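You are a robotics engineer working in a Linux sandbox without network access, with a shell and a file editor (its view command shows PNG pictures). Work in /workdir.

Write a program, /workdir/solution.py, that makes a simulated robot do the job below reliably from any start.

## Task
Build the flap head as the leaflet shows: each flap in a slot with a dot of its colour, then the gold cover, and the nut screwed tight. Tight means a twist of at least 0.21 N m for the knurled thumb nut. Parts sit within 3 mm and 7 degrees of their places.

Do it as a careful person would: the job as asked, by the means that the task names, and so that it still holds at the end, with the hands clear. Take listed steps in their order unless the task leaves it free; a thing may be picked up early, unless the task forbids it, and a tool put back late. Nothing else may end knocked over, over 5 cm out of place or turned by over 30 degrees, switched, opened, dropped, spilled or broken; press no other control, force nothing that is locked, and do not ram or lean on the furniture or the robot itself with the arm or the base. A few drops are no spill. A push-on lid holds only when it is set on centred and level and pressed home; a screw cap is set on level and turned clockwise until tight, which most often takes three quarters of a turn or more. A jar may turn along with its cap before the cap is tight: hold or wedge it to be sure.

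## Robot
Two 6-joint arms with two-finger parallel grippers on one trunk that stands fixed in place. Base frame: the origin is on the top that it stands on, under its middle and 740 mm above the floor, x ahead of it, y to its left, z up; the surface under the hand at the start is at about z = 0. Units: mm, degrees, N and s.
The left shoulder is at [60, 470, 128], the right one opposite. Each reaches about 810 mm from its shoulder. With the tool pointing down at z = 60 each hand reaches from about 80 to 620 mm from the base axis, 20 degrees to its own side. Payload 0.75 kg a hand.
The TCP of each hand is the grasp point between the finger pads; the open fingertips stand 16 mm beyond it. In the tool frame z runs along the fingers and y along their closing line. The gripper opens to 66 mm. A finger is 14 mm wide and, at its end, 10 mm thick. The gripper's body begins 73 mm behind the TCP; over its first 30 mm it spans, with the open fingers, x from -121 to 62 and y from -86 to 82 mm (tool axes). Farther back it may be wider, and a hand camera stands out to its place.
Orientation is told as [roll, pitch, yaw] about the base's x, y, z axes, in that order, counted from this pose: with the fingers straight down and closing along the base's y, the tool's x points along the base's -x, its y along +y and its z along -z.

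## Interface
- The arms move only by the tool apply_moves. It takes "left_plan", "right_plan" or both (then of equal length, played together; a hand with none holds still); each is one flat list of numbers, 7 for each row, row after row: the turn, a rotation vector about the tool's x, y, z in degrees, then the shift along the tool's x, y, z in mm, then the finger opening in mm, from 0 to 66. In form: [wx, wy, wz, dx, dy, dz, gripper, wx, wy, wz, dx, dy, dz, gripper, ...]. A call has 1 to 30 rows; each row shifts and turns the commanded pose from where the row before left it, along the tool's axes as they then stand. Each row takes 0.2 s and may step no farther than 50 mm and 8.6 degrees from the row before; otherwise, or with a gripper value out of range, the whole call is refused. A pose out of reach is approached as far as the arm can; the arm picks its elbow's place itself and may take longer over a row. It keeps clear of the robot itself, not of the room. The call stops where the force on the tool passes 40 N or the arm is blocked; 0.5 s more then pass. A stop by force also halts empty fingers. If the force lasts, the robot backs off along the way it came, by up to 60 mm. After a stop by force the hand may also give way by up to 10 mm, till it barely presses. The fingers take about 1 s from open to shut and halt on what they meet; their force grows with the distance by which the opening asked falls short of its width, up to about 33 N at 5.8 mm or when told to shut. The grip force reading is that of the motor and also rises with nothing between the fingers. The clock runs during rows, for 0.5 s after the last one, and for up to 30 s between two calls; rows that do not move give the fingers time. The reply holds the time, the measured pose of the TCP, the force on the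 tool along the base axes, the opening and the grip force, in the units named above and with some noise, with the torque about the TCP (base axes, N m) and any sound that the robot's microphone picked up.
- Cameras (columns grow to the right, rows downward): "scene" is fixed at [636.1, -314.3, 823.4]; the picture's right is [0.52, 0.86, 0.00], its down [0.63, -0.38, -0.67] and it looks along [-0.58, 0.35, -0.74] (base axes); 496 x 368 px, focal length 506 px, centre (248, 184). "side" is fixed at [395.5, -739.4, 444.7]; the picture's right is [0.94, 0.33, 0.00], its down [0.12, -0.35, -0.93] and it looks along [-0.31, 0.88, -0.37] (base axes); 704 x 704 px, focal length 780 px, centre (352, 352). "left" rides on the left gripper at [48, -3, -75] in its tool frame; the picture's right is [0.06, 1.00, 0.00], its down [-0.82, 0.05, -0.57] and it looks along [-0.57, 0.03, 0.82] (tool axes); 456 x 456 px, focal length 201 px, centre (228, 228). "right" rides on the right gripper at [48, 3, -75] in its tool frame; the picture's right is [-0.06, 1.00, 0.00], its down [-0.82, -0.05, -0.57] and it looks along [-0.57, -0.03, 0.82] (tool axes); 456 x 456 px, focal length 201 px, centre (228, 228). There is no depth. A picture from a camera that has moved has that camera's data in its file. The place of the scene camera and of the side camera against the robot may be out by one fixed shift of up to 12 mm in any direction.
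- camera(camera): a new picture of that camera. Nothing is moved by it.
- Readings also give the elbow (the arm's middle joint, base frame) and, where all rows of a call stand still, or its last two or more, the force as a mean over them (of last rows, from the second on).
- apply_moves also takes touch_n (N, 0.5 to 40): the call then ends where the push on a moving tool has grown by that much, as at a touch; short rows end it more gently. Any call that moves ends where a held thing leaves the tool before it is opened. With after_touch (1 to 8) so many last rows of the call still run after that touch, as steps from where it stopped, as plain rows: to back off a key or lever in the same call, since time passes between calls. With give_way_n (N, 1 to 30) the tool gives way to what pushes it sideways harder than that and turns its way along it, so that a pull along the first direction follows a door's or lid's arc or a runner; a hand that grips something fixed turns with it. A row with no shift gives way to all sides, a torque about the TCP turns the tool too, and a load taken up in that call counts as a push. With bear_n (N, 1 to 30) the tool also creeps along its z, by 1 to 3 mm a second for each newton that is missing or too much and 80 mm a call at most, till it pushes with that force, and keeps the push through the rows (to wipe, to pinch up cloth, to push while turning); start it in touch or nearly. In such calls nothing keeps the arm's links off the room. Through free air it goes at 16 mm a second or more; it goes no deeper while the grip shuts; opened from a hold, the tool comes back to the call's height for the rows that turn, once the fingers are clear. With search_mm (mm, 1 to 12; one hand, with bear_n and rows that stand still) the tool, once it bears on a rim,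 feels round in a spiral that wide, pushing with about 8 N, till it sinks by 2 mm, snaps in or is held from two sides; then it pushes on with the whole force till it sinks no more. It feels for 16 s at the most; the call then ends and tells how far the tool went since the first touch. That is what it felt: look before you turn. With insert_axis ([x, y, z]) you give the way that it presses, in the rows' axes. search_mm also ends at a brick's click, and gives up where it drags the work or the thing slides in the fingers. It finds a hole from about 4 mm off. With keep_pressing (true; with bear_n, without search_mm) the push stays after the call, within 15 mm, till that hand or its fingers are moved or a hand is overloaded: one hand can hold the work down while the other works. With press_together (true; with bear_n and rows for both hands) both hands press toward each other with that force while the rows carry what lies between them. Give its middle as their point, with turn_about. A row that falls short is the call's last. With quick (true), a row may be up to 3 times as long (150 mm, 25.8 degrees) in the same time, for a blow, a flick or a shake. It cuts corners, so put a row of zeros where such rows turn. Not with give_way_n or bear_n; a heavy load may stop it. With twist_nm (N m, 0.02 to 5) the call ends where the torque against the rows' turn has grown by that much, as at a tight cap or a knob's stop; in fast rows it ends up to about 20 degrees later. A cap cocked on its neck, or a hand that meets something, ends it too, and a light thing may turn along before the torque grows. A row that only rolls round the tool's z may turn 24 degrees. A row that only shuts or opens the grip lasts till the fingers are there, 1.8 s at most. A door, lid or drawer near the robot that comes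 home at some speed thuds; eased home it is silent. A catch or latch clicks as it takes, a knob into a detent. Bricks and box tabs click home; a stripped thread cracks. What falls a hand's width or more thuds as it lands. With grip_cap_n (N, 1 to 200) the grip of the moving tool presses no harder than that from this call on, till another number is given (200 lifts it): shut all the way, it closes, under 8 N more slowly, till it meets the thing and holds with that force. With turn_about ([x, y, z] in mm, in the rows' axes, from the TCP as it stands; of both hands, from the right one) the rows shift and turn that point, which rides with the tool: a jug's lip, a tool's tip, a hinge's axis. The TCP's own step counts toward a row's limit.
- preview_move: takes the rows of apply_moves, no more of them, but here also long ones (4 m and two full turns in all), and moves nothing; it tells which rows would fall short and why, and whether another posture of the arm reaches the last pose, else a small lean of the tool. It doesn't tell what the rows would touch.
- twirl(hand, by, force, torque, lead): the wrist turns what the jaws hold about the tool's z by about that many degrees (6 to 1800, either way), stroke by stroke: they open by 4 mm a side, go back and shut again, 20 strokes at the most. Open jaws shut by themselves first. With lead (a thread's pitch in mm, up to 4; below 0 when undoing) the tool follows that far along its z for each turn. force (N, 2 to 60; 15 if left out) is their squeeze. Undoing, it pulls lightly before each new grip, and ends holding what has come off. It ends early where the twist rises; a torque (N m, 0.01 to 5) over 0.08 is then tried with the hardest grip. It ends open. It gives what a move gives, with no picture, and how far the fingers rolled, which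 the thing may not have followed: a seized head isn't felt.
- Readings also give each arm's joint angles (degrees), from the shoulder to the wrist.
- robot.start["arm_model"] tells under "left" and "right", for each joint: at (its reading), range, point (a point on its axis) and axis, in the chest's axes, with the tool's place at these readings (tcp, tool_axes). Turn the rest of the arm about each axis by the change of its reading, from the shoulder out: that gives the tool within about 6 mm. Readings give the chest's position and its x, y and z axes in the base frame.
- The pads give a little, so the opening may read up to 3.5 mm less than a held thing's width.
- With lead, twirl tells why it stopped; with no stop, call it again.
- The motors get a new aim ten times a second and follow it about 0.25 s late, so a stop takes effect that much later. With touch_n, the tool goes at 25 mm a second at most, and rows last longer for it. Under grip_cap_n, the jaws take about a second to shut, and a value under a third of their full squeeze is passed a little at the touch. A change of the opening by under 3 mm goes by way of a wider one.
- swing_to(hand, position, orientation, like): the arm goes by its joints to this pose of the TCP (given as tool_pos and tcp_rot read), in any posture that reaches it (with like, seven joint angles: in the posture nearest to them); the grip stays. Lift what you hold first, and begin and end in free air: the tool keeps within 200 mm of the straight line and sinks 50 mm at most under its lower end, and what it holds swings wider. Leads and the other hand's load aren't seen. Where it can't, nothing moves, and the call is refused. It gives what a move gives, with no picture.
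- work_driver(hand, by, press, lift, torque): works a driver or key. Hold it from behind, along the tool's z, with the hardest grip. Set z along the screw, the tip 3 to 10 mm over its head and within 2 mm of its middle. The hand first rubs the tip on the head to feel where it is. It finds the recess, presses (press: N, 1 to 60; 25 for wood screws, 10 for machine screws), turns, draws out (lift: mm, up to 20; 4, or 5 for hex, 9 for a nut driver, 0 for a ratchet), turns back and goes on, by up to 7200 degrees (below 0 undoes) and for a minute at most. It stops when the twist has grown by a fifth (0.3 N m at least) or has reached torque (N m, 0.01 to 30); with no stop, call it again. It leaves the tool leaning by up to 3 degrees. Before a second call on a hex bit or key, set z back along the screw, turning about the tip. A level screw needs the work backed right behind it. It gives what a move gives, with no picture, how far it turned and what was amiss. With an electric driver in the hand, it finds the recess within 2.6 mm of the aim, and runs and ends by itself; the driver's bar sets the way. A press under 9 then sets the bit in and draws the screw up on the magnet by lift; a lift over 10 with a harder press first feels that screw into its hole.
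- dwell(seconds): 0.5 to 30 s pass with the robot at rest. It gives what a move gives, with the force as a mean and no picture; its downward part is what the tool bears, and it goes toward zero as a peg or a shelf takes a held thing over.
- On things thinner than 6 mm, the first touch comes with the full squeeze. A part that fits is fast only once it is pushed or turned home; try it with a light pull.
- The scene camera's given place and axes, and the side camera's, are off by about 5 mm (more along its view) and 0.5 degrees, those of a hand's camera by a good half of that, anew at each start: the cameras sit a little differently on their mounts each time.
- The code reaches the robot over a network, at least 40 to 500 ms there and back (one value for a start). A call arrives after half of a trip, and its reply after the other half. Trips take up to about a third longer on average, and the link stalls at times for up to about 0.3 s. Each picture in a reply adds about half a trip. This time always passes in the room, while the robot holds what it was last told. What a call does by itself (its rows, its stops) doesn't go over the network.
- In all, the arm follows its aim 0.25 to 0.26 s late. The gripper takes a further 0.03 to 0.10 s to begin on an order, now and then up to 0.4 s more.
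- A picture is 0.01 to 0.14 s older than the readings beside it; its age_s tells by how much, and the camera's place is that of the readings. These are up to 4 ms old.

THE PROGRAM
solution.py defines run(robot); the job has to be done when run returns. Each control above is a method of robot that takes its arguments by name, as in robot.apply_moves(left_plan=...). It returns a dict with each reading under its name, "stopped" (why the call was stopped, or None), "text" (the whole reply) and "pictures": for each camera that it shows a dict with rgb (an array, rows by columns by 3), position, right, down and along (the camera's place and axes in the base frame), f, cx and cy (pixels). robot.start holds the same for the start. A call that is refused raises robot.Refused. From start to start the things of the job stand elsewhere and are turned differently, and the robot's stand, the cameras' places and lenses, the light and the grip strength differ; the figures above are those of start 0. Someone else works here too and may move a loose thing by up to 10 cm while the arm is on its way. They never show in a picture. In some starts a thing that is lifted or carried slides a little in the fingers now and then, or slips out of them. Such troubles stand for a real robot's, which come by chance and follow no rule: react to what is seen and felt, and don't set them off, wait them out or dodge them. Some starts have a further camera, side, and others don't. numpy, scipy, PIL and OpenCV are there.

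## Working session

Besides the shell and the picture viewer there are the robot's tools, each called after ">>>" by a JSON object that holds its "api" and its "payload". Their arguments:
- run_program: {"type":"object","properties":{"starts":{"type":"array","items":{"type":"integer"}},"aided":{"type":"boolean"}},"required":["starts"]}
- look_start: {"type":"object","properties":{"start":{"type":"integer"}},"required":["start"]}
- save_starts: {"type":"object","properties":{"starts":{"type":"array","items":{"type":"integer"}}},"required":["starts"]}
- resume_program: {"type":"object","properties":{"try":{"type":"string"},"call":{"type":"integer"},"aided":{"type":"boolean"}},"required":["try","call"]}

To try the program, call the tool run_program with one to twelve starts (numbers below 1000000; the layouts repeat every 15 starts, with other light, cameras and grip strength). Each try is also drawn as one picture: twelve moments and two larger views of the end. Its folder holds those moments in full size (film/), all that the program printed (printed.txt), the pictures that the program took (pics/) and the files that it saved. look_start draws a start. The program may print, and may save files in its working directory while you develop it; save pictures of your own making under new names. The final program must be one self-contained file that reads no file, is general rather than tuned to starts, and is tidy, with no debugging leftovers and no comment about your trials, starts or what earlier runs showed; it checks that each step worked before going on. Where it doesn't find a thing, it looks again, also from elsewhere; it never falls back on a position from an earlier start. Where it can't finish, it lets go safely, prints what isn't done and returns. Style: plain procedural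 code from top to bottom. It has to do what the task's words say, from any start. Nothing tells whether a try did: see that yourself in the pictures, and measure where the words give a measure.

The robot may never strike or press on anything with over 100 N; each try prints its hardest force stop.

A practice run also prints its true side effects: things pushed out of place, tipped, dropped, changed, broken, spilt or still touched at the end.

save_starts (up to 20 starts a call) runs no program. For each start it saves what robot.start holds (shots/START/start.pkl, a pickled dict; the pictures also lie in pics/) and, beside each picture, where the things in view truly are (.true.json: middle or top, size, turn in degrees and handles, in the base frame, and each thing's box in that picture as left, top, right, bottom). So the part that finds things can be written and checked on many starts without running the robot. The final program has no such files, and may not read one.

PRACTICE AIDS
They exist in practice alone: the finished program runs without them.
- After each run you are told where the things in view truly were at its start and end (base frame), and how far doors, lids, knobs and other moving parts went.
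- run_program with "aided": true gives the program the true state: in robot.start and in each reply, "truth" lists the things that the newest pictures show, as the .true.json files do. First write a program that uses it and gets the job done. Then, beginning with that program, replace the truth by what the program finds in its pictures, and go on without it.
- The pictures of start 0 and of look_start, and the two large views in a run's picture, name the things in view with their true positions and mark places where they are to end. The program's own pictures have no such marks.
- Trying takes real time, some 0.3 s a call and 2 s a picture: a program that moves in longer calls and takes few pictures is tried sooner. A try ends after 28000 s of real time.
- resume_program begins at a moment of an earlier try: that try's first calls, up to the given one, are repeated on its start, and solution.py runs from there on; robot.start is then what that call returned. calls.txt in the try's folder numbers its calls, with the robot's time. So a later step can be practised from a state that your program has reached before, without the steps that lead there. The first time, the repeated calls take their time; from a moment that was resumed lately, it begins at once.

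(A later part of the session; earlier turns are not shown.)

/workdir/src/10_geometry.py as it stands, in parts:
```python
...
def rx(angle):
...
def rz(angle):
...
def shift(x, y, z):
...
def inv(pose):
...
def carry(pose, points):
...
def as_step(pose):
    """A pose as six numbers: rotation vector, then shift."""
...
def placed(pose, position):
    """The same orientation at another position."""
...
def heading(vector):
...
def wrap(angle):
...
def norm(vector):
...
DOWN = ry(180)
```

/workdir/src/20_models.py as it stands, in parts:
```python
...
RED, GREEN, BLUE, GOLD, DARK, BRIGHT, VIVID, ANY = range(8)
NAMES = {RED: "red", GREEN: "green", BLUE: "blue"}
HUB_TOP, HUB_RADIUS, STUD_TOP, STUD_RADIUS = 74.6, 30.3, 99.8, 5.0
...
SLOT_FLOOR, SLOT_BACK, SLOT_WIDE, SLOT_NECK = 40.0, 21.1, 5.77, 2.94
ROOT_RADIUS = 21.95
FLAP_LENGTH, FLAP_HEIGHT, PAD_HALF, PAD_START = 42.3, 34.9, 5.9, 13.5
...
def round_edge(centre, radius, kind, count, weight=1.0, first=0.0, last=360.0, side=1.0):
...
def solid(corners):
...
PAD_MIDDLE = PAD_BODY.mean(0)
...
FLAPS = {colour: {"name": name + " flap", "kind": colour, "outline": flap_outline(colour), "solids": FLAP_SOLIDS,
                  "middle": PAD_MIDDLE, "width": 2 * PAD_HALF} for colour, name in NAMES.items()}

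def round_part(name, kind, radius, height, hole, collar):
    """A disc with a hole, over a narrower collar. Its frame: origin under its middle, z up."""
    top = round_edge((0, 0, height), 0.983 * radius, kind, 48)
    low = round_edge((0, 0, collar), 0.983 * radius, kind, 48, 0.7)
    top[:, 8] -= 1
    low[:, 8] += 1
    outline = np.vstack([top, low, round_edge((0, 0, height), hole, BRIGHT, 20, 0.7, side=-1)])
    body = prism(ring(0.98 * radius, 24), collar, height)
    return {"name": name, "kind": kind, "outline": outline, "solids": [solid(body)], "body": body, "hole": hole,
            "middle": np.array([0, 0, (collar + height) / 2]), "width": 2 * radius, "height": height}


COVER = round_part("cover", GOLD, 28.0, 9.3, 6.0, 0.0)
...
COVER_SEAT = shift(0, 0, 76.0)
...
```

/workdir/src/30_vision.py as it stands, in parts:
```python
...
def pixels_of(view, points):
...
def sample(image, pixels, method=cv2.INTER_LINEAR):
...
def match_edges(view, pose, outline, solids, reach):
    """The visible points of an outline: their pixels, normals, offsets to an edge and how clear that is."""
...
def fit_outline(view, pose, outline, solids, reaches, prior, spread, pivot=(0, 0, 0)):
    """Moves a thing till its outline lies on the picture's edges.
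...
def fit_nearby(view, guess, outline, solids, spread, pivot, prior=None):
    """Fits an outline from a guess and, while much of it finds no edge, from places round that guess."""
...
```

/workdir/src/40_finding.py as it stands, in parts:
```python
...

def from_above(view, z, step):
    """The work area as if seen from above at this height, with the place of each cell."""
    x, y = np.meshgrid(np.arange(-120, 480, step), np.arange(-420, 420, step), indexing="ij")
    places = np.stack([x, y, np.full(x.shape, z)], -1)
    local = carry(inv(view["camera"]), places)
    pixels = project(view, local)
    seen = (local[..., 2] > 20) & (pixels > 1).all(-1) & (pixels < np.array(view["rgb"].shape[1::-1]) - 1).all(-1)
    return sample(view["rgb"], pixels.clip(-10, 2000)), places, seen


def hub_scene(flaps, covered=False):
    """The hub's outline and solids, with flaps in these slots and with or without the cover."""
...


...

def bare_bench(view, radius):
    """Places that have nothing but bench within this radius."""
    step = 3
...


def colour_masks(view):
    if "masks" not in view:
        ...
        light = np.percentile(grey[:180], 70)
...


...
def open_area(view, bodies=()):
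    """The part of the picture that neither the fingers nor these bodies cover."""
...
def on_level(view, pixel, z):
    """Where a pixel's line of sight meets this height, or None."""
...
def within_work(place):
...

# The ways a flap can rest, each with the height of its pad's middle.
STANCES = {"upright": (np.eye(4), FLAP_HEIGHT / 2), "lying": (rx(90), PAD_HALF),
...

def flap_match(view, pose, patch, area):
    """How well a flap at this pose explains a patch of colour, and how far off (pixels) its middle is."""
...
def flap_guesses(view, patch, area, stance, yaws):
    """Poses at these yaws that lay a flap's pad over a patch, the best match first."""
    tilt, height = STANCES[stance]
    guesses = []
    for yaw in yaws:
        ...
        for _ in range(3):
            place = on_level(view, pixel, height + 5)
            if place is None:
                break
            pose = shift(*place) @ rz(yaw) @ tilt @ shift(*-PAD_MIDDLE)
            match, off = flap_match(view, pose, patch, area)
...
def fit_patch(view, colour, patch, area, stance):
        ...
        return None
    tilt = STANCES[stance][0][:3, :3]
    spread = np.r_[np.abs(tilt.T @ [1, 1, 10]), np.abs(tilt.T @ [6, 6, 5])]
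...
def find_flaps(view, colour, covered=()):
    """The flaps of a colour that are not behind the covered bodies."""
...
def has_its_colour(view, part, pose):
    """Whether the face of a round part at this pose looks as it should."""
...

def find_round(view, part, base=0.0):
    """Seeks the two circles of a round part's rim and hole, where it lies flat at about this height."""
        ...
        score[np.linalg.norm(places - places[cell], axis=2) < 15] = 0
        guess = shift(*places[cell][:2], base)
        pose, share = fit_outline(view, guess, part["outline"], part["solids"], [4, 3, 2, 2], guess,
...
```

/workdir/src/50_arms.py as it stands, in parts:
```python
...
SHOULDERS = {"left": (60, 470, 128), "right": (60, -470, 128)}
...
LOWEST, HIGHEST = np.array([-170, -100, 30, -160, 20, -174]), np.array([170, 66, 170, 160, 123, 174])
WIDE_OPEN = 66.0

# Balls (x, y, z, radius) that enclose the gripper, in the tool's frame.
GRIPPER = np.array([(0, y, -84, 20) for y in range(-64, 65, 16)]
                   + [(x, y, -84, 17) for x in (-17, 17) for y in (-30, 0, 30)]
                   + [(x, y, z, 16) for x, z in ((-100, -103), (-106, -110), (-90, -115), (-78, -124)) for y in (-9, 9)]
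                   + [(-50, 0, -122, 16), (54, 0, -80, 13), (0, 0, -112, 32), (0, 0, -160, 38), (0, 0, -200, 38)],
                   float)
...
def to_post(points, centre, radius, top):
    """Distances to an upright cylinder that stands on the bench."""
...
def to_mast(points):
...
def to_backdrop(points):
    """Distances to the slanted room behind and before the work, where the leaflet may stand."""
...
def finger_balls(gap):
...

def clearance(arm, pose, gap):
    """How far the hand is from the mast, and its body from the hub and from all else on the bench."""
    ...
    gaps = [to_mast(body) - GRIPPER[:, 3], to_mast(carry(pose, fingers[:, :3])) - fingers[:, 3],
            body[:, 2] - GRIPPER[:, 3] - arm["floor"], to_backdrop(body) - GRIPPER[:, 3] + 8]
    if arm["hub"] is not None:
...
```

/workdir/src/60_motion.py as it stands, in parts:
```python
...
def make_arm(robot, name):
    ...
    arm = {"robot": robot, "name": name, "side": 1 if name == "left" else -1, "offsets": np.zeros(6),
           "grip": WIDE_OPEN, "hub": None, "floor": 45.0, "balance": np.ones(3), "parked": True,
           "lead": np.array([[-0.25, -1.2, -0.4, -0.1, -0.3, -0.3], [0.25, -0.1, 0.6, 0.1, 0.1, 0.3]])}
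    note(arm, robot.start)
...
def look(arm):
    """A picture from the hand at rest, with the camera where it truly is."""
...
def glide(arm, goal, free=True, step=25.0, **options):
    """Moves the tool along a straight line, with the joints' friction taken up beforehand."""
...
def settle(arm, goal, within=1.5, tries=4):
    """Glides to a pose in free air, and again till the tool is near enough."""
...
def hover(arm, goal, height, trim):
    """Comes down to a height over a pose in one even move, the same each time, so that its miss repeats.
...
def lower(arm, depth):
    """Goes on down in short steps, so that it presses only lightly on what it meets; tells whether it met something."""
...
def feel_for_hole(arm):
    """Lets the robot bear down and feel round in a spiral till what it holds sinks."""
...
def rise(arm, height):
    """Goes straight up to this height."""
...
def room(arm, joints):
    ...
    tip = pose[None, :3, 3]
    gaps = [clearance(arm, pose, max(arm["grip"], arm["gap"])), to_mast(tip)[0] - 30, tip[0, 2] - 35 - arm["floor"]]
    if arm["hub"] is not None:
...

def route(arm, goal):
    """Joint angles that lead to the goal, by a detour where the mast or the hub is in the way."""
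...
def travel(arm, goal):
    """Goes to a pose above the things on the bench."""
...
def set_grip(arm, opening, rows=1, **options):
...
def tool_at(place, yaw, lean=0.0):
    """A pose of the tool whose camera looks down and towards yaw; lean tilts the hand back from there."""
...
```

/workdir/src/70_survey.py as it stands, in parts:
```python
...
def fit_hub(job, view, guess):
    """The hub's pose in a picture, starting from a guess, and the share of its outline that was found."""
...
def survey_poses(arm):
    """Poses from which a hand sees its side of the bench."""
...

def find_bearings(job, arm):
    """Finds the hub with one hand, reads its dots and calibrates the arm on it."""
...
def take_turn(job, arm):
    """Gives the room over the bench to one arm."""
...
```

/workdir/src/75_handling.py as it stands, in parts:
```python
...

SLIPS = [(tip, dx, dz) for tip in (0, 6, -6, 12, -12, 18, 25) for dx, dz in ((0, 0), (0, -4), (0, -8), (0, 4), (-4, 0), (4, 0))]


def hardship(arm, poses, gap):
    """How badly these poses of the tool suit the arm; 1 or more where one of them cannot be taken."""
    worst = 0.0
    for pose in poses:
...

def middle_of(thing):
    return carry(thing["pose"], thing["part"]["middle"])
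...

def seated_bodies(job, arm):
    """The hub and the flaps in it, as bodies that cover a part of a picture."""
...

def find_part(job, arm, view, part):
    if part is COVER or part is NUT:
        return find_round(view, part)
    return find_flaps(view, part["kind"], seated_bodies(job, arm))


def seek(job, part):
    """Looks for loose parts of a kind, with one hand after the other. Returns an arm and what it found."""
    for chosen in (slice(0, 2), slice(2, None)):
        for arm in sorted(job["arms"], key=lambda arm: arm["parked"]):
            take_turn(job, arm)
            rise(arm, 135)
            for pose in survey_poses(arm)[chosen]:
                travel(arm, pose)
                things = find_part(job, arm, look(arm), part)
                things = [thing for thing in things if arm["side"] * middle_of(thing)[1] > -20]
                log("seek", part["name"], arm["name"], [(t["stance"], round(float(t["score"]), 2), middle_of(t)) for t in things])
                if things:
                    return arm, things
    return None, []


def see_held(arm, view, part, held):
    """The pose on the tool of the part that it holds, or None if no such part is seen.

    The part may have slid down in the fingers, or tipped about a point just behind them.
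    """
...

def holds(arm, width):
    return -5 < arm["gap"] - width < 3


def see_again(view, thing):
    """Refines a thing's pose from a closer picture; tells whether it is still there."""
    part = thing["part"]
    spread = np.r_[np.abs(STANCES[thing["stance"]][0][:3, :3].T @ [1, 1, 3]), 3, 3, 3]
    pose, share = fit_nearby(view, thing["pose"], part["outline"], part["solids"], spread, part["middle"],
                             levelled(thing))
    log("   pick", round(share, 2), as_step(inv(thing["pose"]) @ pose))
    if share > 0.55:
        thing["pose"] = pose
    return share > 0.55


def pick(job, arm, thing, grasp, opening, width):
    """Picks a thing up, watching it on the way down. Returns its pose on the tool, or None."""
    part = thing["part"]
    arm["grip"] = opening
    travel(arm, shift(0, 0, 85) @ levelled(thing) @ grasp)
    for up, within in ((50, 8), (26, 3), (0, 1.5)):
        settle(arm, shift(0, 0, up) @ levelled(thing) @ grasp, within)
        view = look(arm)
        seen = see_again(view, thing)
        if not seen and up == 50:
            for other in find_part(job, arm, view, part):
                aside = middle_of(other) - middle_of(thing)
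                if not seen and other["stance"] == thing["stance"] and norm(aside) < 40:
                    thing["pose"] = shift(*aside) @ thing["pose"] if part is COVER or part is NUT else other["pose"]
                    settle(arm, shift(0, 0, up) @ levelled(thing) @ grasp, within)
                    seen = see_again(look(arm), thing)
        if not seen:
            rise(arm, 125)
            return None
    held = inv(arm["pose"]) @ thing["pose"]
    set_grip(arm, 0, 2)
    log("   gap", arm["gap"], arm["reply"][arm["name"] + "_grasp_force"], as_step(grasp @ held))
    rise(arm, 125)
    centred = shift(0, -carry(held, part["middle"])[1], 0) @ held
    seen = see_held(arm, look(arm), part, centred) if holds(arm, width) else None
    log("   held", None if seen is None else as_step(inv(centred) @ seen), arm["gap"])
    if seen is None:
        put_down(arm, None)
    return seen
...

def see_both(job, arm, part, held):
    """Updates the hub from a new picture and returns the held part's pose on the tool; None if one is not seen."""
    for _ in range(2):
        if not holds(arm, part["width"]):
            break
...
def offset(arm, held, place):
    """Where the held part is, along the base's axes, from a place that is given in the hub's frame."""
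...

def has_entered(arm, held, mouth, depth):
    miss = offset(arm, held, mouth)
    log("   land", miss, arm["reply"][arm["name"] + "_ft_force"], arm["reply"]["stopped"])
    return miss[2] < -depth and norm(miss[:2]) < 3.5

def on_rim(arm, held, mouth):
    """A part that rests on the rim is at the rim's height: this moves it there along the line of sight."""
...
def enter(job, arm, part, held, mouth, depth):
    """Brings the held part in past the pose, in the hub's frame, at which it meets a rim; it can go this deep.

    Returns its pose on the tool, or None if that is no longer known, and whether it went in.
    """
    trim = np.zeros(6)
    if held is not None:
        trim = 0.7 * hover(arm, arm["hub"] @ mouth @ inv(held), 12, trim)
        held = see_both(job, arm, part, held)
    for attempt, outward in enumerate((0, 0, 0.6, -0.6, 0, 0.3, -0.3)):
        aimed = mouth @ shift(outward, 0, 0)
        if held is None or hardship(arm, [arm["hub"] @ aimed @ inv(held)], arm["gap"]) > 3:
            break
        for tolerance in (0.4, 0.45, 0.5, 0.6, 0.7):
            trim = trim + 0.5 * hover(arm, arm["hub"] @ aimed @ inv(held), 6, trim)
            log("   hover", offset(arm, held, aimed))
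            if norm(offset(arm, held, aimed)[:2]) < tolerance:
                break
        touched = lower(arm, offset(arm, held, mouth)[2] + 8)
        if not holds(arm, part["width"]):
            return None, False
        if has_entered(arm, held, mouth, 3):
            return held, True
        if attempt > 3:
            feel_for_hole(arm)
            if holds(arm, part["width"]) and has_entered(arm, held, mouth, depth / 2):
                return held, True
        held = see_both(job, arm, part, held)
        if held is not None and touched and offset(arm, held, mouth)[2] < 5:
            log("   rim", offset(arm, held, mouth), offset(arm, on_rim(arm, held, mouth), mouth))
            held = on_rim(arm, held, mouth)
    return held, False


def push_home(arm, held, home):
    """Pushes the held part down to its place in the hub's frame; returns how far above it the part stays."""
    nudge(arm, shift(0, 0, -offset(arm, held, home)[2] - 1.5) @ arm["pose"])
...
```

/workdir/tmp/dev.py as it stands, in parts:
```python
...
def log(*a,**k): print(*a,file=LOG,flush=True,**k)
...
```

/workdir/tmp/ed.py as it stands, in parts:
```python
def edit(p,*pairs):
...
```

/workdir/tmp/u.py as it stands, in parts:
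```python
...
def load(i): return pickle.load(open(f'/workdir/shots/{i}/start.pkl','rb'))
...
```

View /workdir/tmp/z.png

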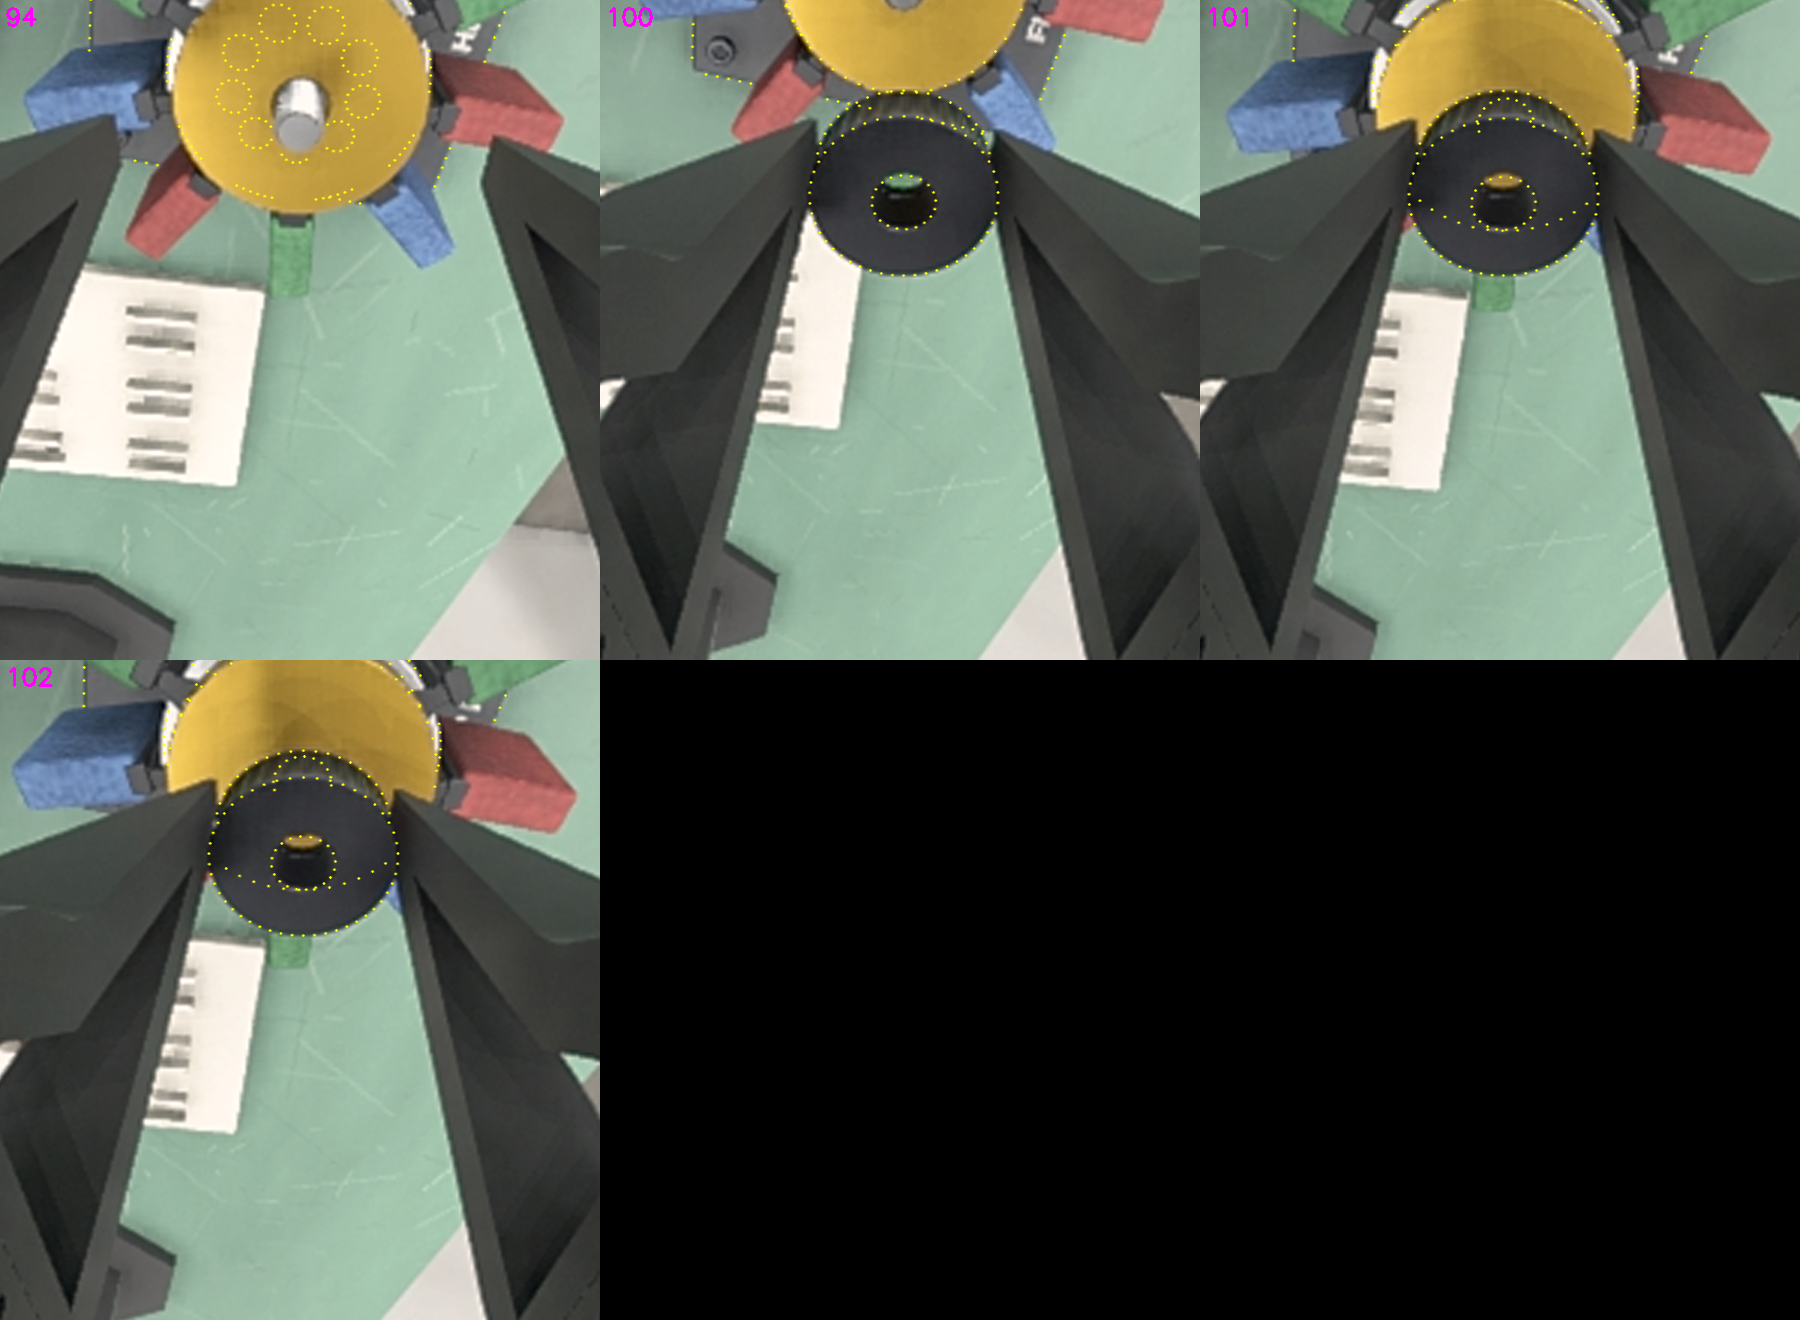

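```bash
cd /workdir/tmp; cat > t.py <<'E'
from lib import *
import re
for d in sorted(glob.glob('/workdir/runs/026_*')):
    L=open(d+'/log.txt').read()
    if 'FETCH nut' not in L: continue
    a,b=L.split('FETCH nut',1)
    i=int(re.findall(r'\[view (\d+) t=\d+\]   sits',a)[-1]); j=int(re.findall(r'\[view (\d+) t=\d+\]   hub',b)[0])
    V=pickle.load(open(d+'/views.pkl','rb')); out=[]
    for k in (i,j):
        v=V[k];v['rgb']=v['rgb'].astype(np.float32)
        hub,sh=fit_hub({'filled':list(range(9)),'covered':True},v,v['hub'])
        c,s1=fit_outline(v,hub@COVER_SEAT,COVER['outline'],COVER['solids'],[3,2,2],hub@COVER_SEAT,[.01,.01,.01,1,1,.01],(0,0,9.3))
        res=[]
        for r in (4.0,4.4,4.8):
            tip=round_edge((0,0,STUD_TOP),r,BLUE,16)
            s,s2=fit_outline(v,hub,tip,[],[3,2,2],hub,[.01,.01,.01,1,1,.01],(0,0,STUD_TOP))
            m=match_edges(v,s,tip,[],2)
            res.append('r%.1f %.2f off%.1f %s'%(r,s2,np.median(m[4][m[5]>.3]) if m else 0,np.round((c-s@COVER_SEAT)[:2,3],1)))
        out.append(' %.2f '%s1+res[1]+' | '+res[2])
    print(d[-7:],*out,sep='\n    ')
E
python t.py
```

```text
start39
     0.75 r4.4 0.50 off-0.1 [ 0.3 -0.5] | r4.8 0.50 off-0.3 [-0.2 -0.6]
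     0.64 r4.4 0.38 off0.1 [-0.2 -0.5] | r4.8 0.56 off0.2 [ 0.4 -0.9]
start41
     0.80 r4.4 0.69 off-0.0 [-0.  -0.6] | r4.8 0.56 off0.1 [ 0.5 -0.9]
     0.76 r4.4 0.56 off0.0 [ 0.2 -0.1] | r4.8 0.50 off0.1 [ 0.4 -0.5]
start43
     0.79 r4.4 0.56 off0.1 [ 0.3 -0.4] | r4.8 0.50 off0.1 [ 0.8 -0.7]
     0.80 r4.4 0.56 off0.5 [ 0.3 -0.4] | r4.8 0.62 off0.5 [ 0.5 -0.7]
start45
     0.84 r4.4 0.69 off-0.0 [ 0.2 -0.1] | r4.8 0.56 off0.1 [ 0.8 -0.5]
     0.89 r4.4 0.69 off0.2 [0.6 0.1] | r4.8 0.56 off0.0 [ 0.7 -0.3]
start46
     0.75 r4.4 0.56 off0.0 [0.2 0. ] | r4.8 0.62 off0.0 [ 0.5 -0.3]
     0.78 r4.4 0.62 off0.1 [-0.  -0.1] | r4.8 0.56 off0.1 [0.5 0.1]
start47
     0.80 r4.4 0.50 off-0.0 [ 0.  -0.6] | r4.8 0.62 off0.1 [ 0.4 -0.9]
     0.81 r4.4 0.56 off0.3 [ 0.  -0.5] | r4.8 0.56 off0.0 [ 0.2 -0.8]
start49
     0.80 r4.4 0.62 off-0.0 [0.4 0.3] | r4.8 0.62 off-0.1 [ 0.7 -0.2]
     0.65 r4.4 0.38 off0.3 [0.2 0.2] | r4.8 0.69 off0.2 [0.8 0.1]
start52
     0.68 r4.4 0.75 off0.0 [0.5 0.5] | r4.8 0.69 off-0.0 [0.2 0.9]
     0.71 r4.4 0.56 off0.2 [-0.2  0.4] | r4.8 0.62 off0.2 [0.1 0.7]
start53
     0.70 r4.4 0.50 off-0.1 [ 0.4 -0.3] | r4.8 0.38 off-0.1 [ 0.  -0.4]
     0.70 r4.4 0.44 off0.4 [ 0.4 -0.2] | r4.8 0.62 off0.2 [ 0.8 -0.6]
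start55
     0.79 r4.4 0.50 off-0.0 [ 0.3 -0.1] | r4.8 0.38 off-0.1 [-0.2 -0.1]
     0.72 r4.4 0.50 off0.0 [ 0.2 -0.1] | r4.8 0.50 off0.2 [ 0.5 -0.6]
start57
     0.77 r4.4 0.69 off-0.0 [ 0. -1.] | r4.8 0.62 off0.2 [ 0.6 -1.2]
     0.83 r4.4 0.62 off0.2 [ 0.2 -0.4] | r4.8 0.56 off0.2 [ 0.4 -0.7]
```

```bash
cd /workdir; cp -r src tmp/src_026; cat > tmp/e.py <<'E'
from ed import edit
edit('40_finding.py',
 ('''def from_above(view, z, step):
    """The work area as if seen from above at this height, with the place of each cell."""
    x, y = np.meshgrid(np.arange(-120, 480, step), np.arange(-420, 420, step), indexing="ij")
    places = np.stack([x, y, np.full(x.shape, z)], -1)
''','''def cell_places(z, step):
    x, y = np.meshgrid(np.arange(-120, 480, step), np.arange(-420, 420, step), indexing="ij")
    return np.stack([x, y, np.full(x.shape, z)], -1)


def from_above(view, z, step):
    """The work area as if seen from above at this height, with the place of each cell."""
    places = cell_places(z, step)
'''),
 (('def bare_bench','def colour_masks'),'''def bare_bench(view):
    """Which cells of the bench a picture shows to be bare."""
    rgb, places, seen = from_above(view, 0, BENCH_STEP)
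    seen &= sample(open_area(view).astype(np.float32), pixels_of(view, places).clip(-10, 2000)) > 0.9
    r, g, b = np.moveaxis(np.log(cv2.medianBlur(rgb, 3) + 6), -1, 0)
    return seen & (np.abs(r - g + 0.22) < 0.11) & (np.abs(b - g + 0.14) < 0.1)


'''),
 ('''def hub_scene(''','''BENCH_STEP = 3
BENCH_CELLS = cell_places(0, BENCH_STEP)


def hub_scene('''),
 (('# The ways a flap can rest','def flap_match'),'''# The ways a part can rest, each as its pose over a place on the bench.
STANCES = {"upright": np.eye(4),
           "lying": shift(0, 0, PAD_HALF) @ rx(90) @ shift(-FLAP_LENGTH / 2, 0, -FLAP_HEIGHT / 2)}


def middle_of(thing):
    return carry(thing["pose"], thing["part"]["middle"])


def footing(thing):
    """The level place, with its yaw, on which a thing rests in its stance."""
    stance = STANCES[thing["stance"]]
    return (shift(*middle_of(thing)) @ rz(heading(thing["pose"][:, 0]))
            @ shift(*-carry(stance, thing["part"]["middle"])))


def refit(view, thing):
    """Fits a thing near its last pose: level in its stance, or tilted if that is much better. Returns the share."""
    part, stance = thing["part"], STANCES[thing["stance"]]
    fits = []
    for tilt in (1, 12):
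        spread = np.r_[np.abs(stance[:3, :3].T @ [tilt, tilt, 3]), 3, 3, 3]
        fits.append(fit_nearby(view, thing["pose"], part["outline"], part["solids"], spread, part["middle"],
                               footing(thing) @ stance))
        if fits[0][1] > 0.76:
            break
    pose, share = fits[-1] if fits[-1][1] > fits[0][1] + 0.1 else fits[0]
    if share > 0.55:
        thing["pose"] = pose
    return share


'''),
 ('''    tilt, height = STANCES[stance]
''','''    middle = carry(STANCES[stance], PAD_MIDDLE)
'''),
 ('on_level(view, pixel, height + 5)','on_level(view, pixel, middle[2] + 5)'),
 ('rz(yaw) @ tilt @ shift(*-PAD_MIDDLE)','rz(yaw) @ shift(*-middle) @ STANCES[stance]'),
 ('tilt = STANCES[stance][0][:3, :3]','tilt = STANCES[stance][:3, :3]'),
 ('def find_round(view, part, base=0.0):','def find_round(view, part, base):'),
 (('        guess = shift(*places[cell][:2], base)',None),'''        thing = {"part": part, "pose": shift(*places[cell][:2], base), "stance": "upright"}
        thing["score"] = refit(view, thing)
        if thing["score"] > 0.55 and within_work(middle_of(thing)) and has_its_colour(view, part, thing["pose"]):
            found.append(thing)
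    return sorted(found, key=lambda thing: -thing["score"])[:1]
'''))
edit('50_arms.py',
 ('WIDE_OPEN = 66.0\n','WIDE_OPEN = 66.0\nCLUTTER = 45.0  # how high things may stand where the bench is not seen to be bare\n'),
 ('''def clearance(arm, pose, gap):''','''def space_round(arm, points):
    """How much bare bench lies round the places under these points."""
    cells = np.round((points[:, :2] - BENCH_CELLS[0, 0, :2]) / BENCH_STEP).astype(int)
    return arm["space"][tuple(cells.clip(0, np.array(arm["space"].shape) - 1).T)]


def to_hub(arm, points):
    """Distances to the hub with its stud and the ring of flaps that overhangs its foot."""
    centre = arm["hub"][:3, 3]
    flaps = to_post(points, centre, ROOT_RADIUS + FLAP_LENGTH, HUB_TOP)
    under = (SLOT_FLOOR - points[:, 2]).clip(0)
    return np.minimum.reduce([np.where(under > 0, np.hypot(flaps.clip(0), under), flaps),
                              to_post(points, centre, 35, SLOT_FLOOR), to_post(points, centre, STUD_RADIUS, STUD_TOP)])


def clearance(arm, pose, gap):'''),
 (('            body[:, 2] - GRIPPER[:, 3] - arm["floor"]',None),'''            body[:, 2] - GRIPPER[:, 3] - CLUTTER * (space_round(arm, body) < GRIPPER[:, 3]),
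            to_backdrop(body) - GRIPPER[:, 3] + 8]
    if arm["hub"] is not None:
        gaps.append(to_hub(arm, body) - GRIPPER[:, 3])
    return float(min(gap.min() for gap in gaps))
'''))
edit('60_motion.py',
 ('''"hub": None, "floor": 45.0, "balance": np.ones(3), "parked": True,
''','''"hub": None, "balance": np.ones(3), "parked": True,
           "space": np.zeros(BENCH_CELLS.shape[:2]),
'''),
 (('    gaps = [clearance(arm, pose, max(','def route'),'''    gaps = [clearance(arm, pose, max(arm["grip"], arm["gap"])), to_mast(tip)[0] - 30, tip[0, 2] - 35 - CLUTTER]
    if arm["hub"] is not None:
        gaps.append(to_hub(arm, tip)[0] - 35)
    return min(gaps)


'''))
edit('70_survey.py',
 ('def find_bearings','''def survey(arm, pose, afresh):
    """Looks at the bench from a pose, and notes how much bare bench lies round each cell."""
    rise(arm, 135)
    travel(arm, pose)
    view = look(arm)
    bare = bare_bench(view) | (arm["space"] > 0) & (not afresh)
    arm["space"] = BENCH_STEP * cv2.distanceTransform(np.pad(bare, 1).astype(np.uint8), cv2.DIST_L2, 5)[1:-1, 1:-1]
    return view


def find_bearings'''))
edit('75_handling.py',
 (('SLIPS = ','def hardship'),'''SLIPS = [(tip, dx, dz) for tip in (0, 6, -6, 12, -12, 18, 25)
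         for dx, dz in ((0, 0), (0, -4), (0, -8), (0, 4), (-4, 0), (4, 0))]
FINGERTIP = np.array([(-2.5, 0, 17.2), (6.8, 0, 17.2)])


'''),
 (('def middle_of','def seated_bodies'),'''def low_grasp(yaw, lean):
    """The tool's pose over the place that a low thing rests on, with the fingertips just short of that level."""
    pose = tool_at((0, 0, 0), yaw, lean) @ shift(-1, 0, -11)
    return shift(0, 0, 2.5 - carry(pose, FINGERTIP)[:, 2].min()) @ pose


def best_low_grasp(job, arm, thing, yaws, opening):
    """The cost and the grasp at which the fingers reach round a low thing and keep off the hub and all else."""
    place, fingers, options = footing(thing), finger_balls(opening), []
    slope = (thing["pose"] @ inv(STANCES[thing["stance"]]))[:3, 2]
    for yaw in yaws:
        for lean in (0, 15, -15, 30, -30, 45):
            pose = place @ low_grasp(yaw, lean)
            balls = np.vstack([carry(pose @ shift(0, 0, -back), fingers[:, :3]) for back in (0, 25)])
            spare = (to_hub(arm, balls) - np.tile(fingers[:, 3], 2)).min()
            hard = max(hardship(arm, [pose, shift(0, 0, 60) @ pose @ shift(0, 0, -40)], opening),
                       np.exp(-(spare + 3) / 4))
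            crowded = (space_round(arm, balls[[0, 4]]) < 3).sum()
            failed = sum(norm(as_step(inv(other) @ pose)) < 25 for other in job["failed"])
            away = wrap(heading(-pose[:, 0]) - heading(pose[:3, 3] - SHOULDERS[arm["name"]]))
            options.append((hard + 0.1 * crowded + 0.3 * failed + 2 * abs(slope @ pose[:3, 1]) + abs(lean) / 100
                            + (away / 400) ** 2, hard, yaw, lean))
    log("   low grasp", np.round(min(options), 2))
    _, hard, yaw, lean = min(options)
    return hard, low_grasp(yaw, lean)


'''),
 (('def find_part','def see_held'),'''def find_part(job, arm, view, part):
    if part["kind"] in NAMES:
        return find_flaps(view, part["kind"], seated_bodies(job, arm))
    on_flaps = [thing for thing in find_round(view, part, HUB_TOP)
                if 20 < norm(middle_of(thing)[:2] - arm["hub"][:2, 3]) < 70]
    return on_flaps or find_round(view, part, 0)


def seek(job, part, attempt):
    """Looks for loose parts of a kind, with one hand after the other and each attempt from elsewhere.

    Returns an arm and what it found.
    """
    for chosen in ((0, 1), (2, 3, 4)):
        for arm in sorted(job["arms"], key=lambda arm: arm["parked"]):
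            take_turn(job, arm)
            for index in chosen:
                view = survey(arm, np.roll(survey_poses(arm), -attempt, 0)[index], index == 0)
                things = [thing for thing in find_part(job, arm, view, part) if arm["side"] * middle_of(thing)[1] > -20]
                log("seek", part["name"], arm["name"], [(t["stance"], round(float(t["score"]), 2), middle_of(t)) for t in things])
                if things:
                    return arm, things
    return None, []


'''),
 (('def see_again','def see_both'),'''def see_again(view, thing):
    """Refines a thing's pose from a closer picture; tells whether it is still there."""
    before = thing["pose"]
    share = refit(view, thing)
    log("   pick", round(share, 2), as_step(inv(before) @ thing["pose"]))
    return share > 0.55


def approach(job, arm, thing, grasp, way):
    """Brings the open fingers round a thing from this side, watching it; tells whether they got there."""
    travel(arm, shift(*(50 * way * [1, 1, 0] + [0, 0, 85])) @ footing(thing) @ grasp)
    for back, within in ((50, 8), (26, 3), (0, 1.5)):
        if not settle(arm, shift(*(back * way)) @ footing(thing) @ grasp, within):
            return False
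        view = look(arm)
        if see_again(view, thing):
            continue
        near = [other for other in find_part(job, arm, view, thing["part"])
                if other["stance"] == thing["stance"] and norm(middle_of(other) - middle_of(thing)) < 40]
        if back < 50 or not near:
            return False
        thing["pose"] = near[0]["pose"]
        if abs(wrap(heading(-arm["pose"][:, 0]) - heading(-(footing(thing) @ grasp)[:, 0]))) > 25:
            return False
        if not settle(arm, shift(*(back * way)) @ footing(thing) @ grasp, within) or not see_again(look(arm), thing):
            return False
    return True


def pick(job, arm, thing, grasp, opening):
    """Picks a thing up, with the grasp given over its footing. Returns its pose on the tool, or None.

    An upright flap is drawn straight up; a low thing is gripped as deep as the surface under it allows.
    """
    low = thing["stance"] == "lying" or thing["part"]["kind"] not in NAMES
    way = -(footing(thing) @ grasp)[:3, 2] if low else np.array([0, 0, 1.0])
    arm["grip"], held = opening, None
    if approach(job, arm, thing, grasp, way):
        if low:
            lower(arm, 4.5)
        held = inv(arm["pose"]) @ thing["pose"]
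        set_grip(arm, 0, 2)
        log("   gap", arm["gap"], arm["reply"][arm["name"] + "_grasp_force"], as_step(inv(STANCES[thing["stance"]]) @ grasp @ held), arm["pose"][2, 3])
    outward = (arm["pose"] - arm["hub"])[:3, 3] * [1, 1, 0]
    if norm(outward) < 100 and arm["pose"][2, 3] < HUB_TOP:
        glide(arm, shift(*(outward * (105 / norm(outward) - 1) + [0, 0, 8])) @ arm["pose"])
    rise(arm, max(125, arm["pose"][2, 3] + 40))
    if held is not None and 5 < arm["gap"] < opening - 3:
        return shift(0, -carry(held, thing["part"]["centre"])[1], 0) @ held
    job["failed"].append(footing(thing) @ grasp)
    set_grip(arm, WIDE_OPEN, 4)
    return None


def free_place(arm, grasps):
    """The nearest piece of bare bench, with a yaw, over which the tool can well take these poses; or None."""
    best, here = (np.inf, None), arm["pose"][:3, 3]
    for pose in [None] + survey_poses(arm):
        if pose is not None:
            survey(arm, pose, False)
        spots = [spot for spot in BENCH_CELLS[::8, ::8][arm["space"][::8, ::8] > 44]
                 if within_work(spot) and arm["side"] * spot[1] > 0]
        for spot in sorted(spots, key=lambda spot: norm(spot - here))[::1 + len(spots) // 14]:
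            for yaw in range(0, 360, 30):
                place = shift(*spot) @ rz(yaw)
                poses = [shift(0, 0, up) @ place @ grasp for grasp in grasps for up in (0, 90)]
                best = min(best, (hardship(arm, poses, WIDE_OPEN) + norm(spot - here) / 2000, place),
                           key=lambda option: option[0])
        log("   free", len(spots), best[0])
        if best[0] < 0.7:
            break
    return best[1] if best[0] < 1.5 else None


def set_down(arm, pose):
    """Takes the tool to a pose at which what it holds rests on the bench, lets go and draws back."""
    log("PUT DOWN", pose[:3, 3])
    if norm(as_step(inv(placed(pose, [*pose[:2, 3], arm["pose"][2, 3]])) @ arm["pose"])) > 20:
        travel(arm, shift(0, 0, 100) @ pose)
    settle(arm, shift(0, 0, 20) @ pose, 3)
    lower(arm, 24)
    set_grip(arm, WIDE_OPEN, 4)
    rise(arm, 125)


def put_down(arm, held):
    """Stands what the hand holds on bare bench; held is its pose on the tool, as far as that is known."""
    rise(arm, 125)
    if arm["gap"] > 5:
        place = free_place(arm, [inv(held)])
        if place is None:
            place = placed(arm["pose"] @ held, [200, arm["side"] * 320, 0])
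        set_down(arm, place @ inv(held))
    set_grip(arm, WIDE_OPEN, 4)


'''),
 (('    """Brings the held part in past','def push_home'),'''    """Brings the held part in past the pose, in the hub's frame, at which it meets a rim; it can go this deep.

    Returns its last known pose on the tool and whether it went in.
    """
    seen, trim = see_both(job, arm, part, held), np.zeros(6)
    if seen is not None:
        trim = 0.7 * hover(arm, arm["hub"] @ mouth @ inv(seen), 12, trim)
        held, seen = seen, see_both(job, arm, part, seen)
    for attempt, outward in enumerate((0, 0, 0.6, -0.6, 0, 0.3)):
        aimed = mouth @ shift(outward, 0, 0)
        if seen is None or hardship(arm, [arm["hub"] @ aimed @ inv(seen)], arm["gap"]) > 3:
            break
        held = seen
        for tolerance in (0.4, 0.45, 0.5, 0.6, 0.7):
            trim = trim + 0.5 * hover(arm, arm["hub"] @ aimed @ inv(held), 6, trim)
            log("   hover", offset(arm, held, aimed))
            if norm(offset(arm, held, aimed)[:2]) < tolerance:
                break
        touched = lower(arm, offset(arm, held, mouth)[2] + 8)
        if has_entered(arm, part, held, mouth, 3):
            return held, True
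        if attempt > 0 and touched and holds(arm, part):
            feel_for_hole(arm)
            if has_entered(arm, part, held, mouth, 0.7 * depth):
                return held, True
        seen = see_both(job, arm, part, held)
        if seen is not None and has_entered(arm, part, seen, mouth, 4):
            return seen, True
        if seen is not None and touched and offset(arm, seen, mouth)[2] < 5:
            log("   rim", offset(arm, seen, mouth), offset(arm, on_rim(arm, seen, mouth), mouth))
            seen = on_rim(arm, seen, mouth)
    return held if seen is None else seen, False


'''),
 ('def has_entered(arm, held, mouth, depth):','def has_entered(arm, part, held, mouth, depth):'),
 ('return miss[2] < -depth and norm(miss[:2]) < 3.5','return holds(arm, part) and miss[2] < -depth and norm(miss[:2]) < 3.5'),
 ('''def holds(arm, width):
    return -5 < arm["gap"] - width < 3''','''def holds(arm, part):
    return -5 < arm["gap"] - part["width"] < 3'''),
 ('holds(arm, part["width"])','holds(arm, part)'))
edit('20_models.py',
 ('''"middle": PAD_MIDDLE, "width": 2 * PAD_HALF} for colour, name in NAMES.items()}''',
  '''"middle": PAD_MIDDLE, "centre": np.array([FLAP_LENGTH / 2, 0, FLAP_HEIGHT / 2]),
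                  "width": 2 * PAD_HALF} for colour, name in NAMES.items()}'''),
 ('''    return {"name": name, "kind": kind, "outline": outline, "solids": [solid(body)], "body": body, "hole": hole,
            "middle": np.array([0, 0, (collar + height) / 2]), "width": 2 * radius, "height": height}''',
  '''    middle = np.array([0, 0, (collar + height) / 2])
    return {"name": name, "kind": kind, "outline": outline, "solids": [solid(body)], "middle": middle,
            "centre": middle, "width": 2 * radius, "height": height, "hole": hole}'''))
E
cd tmp && python e.py
```

```text
(no output)
```

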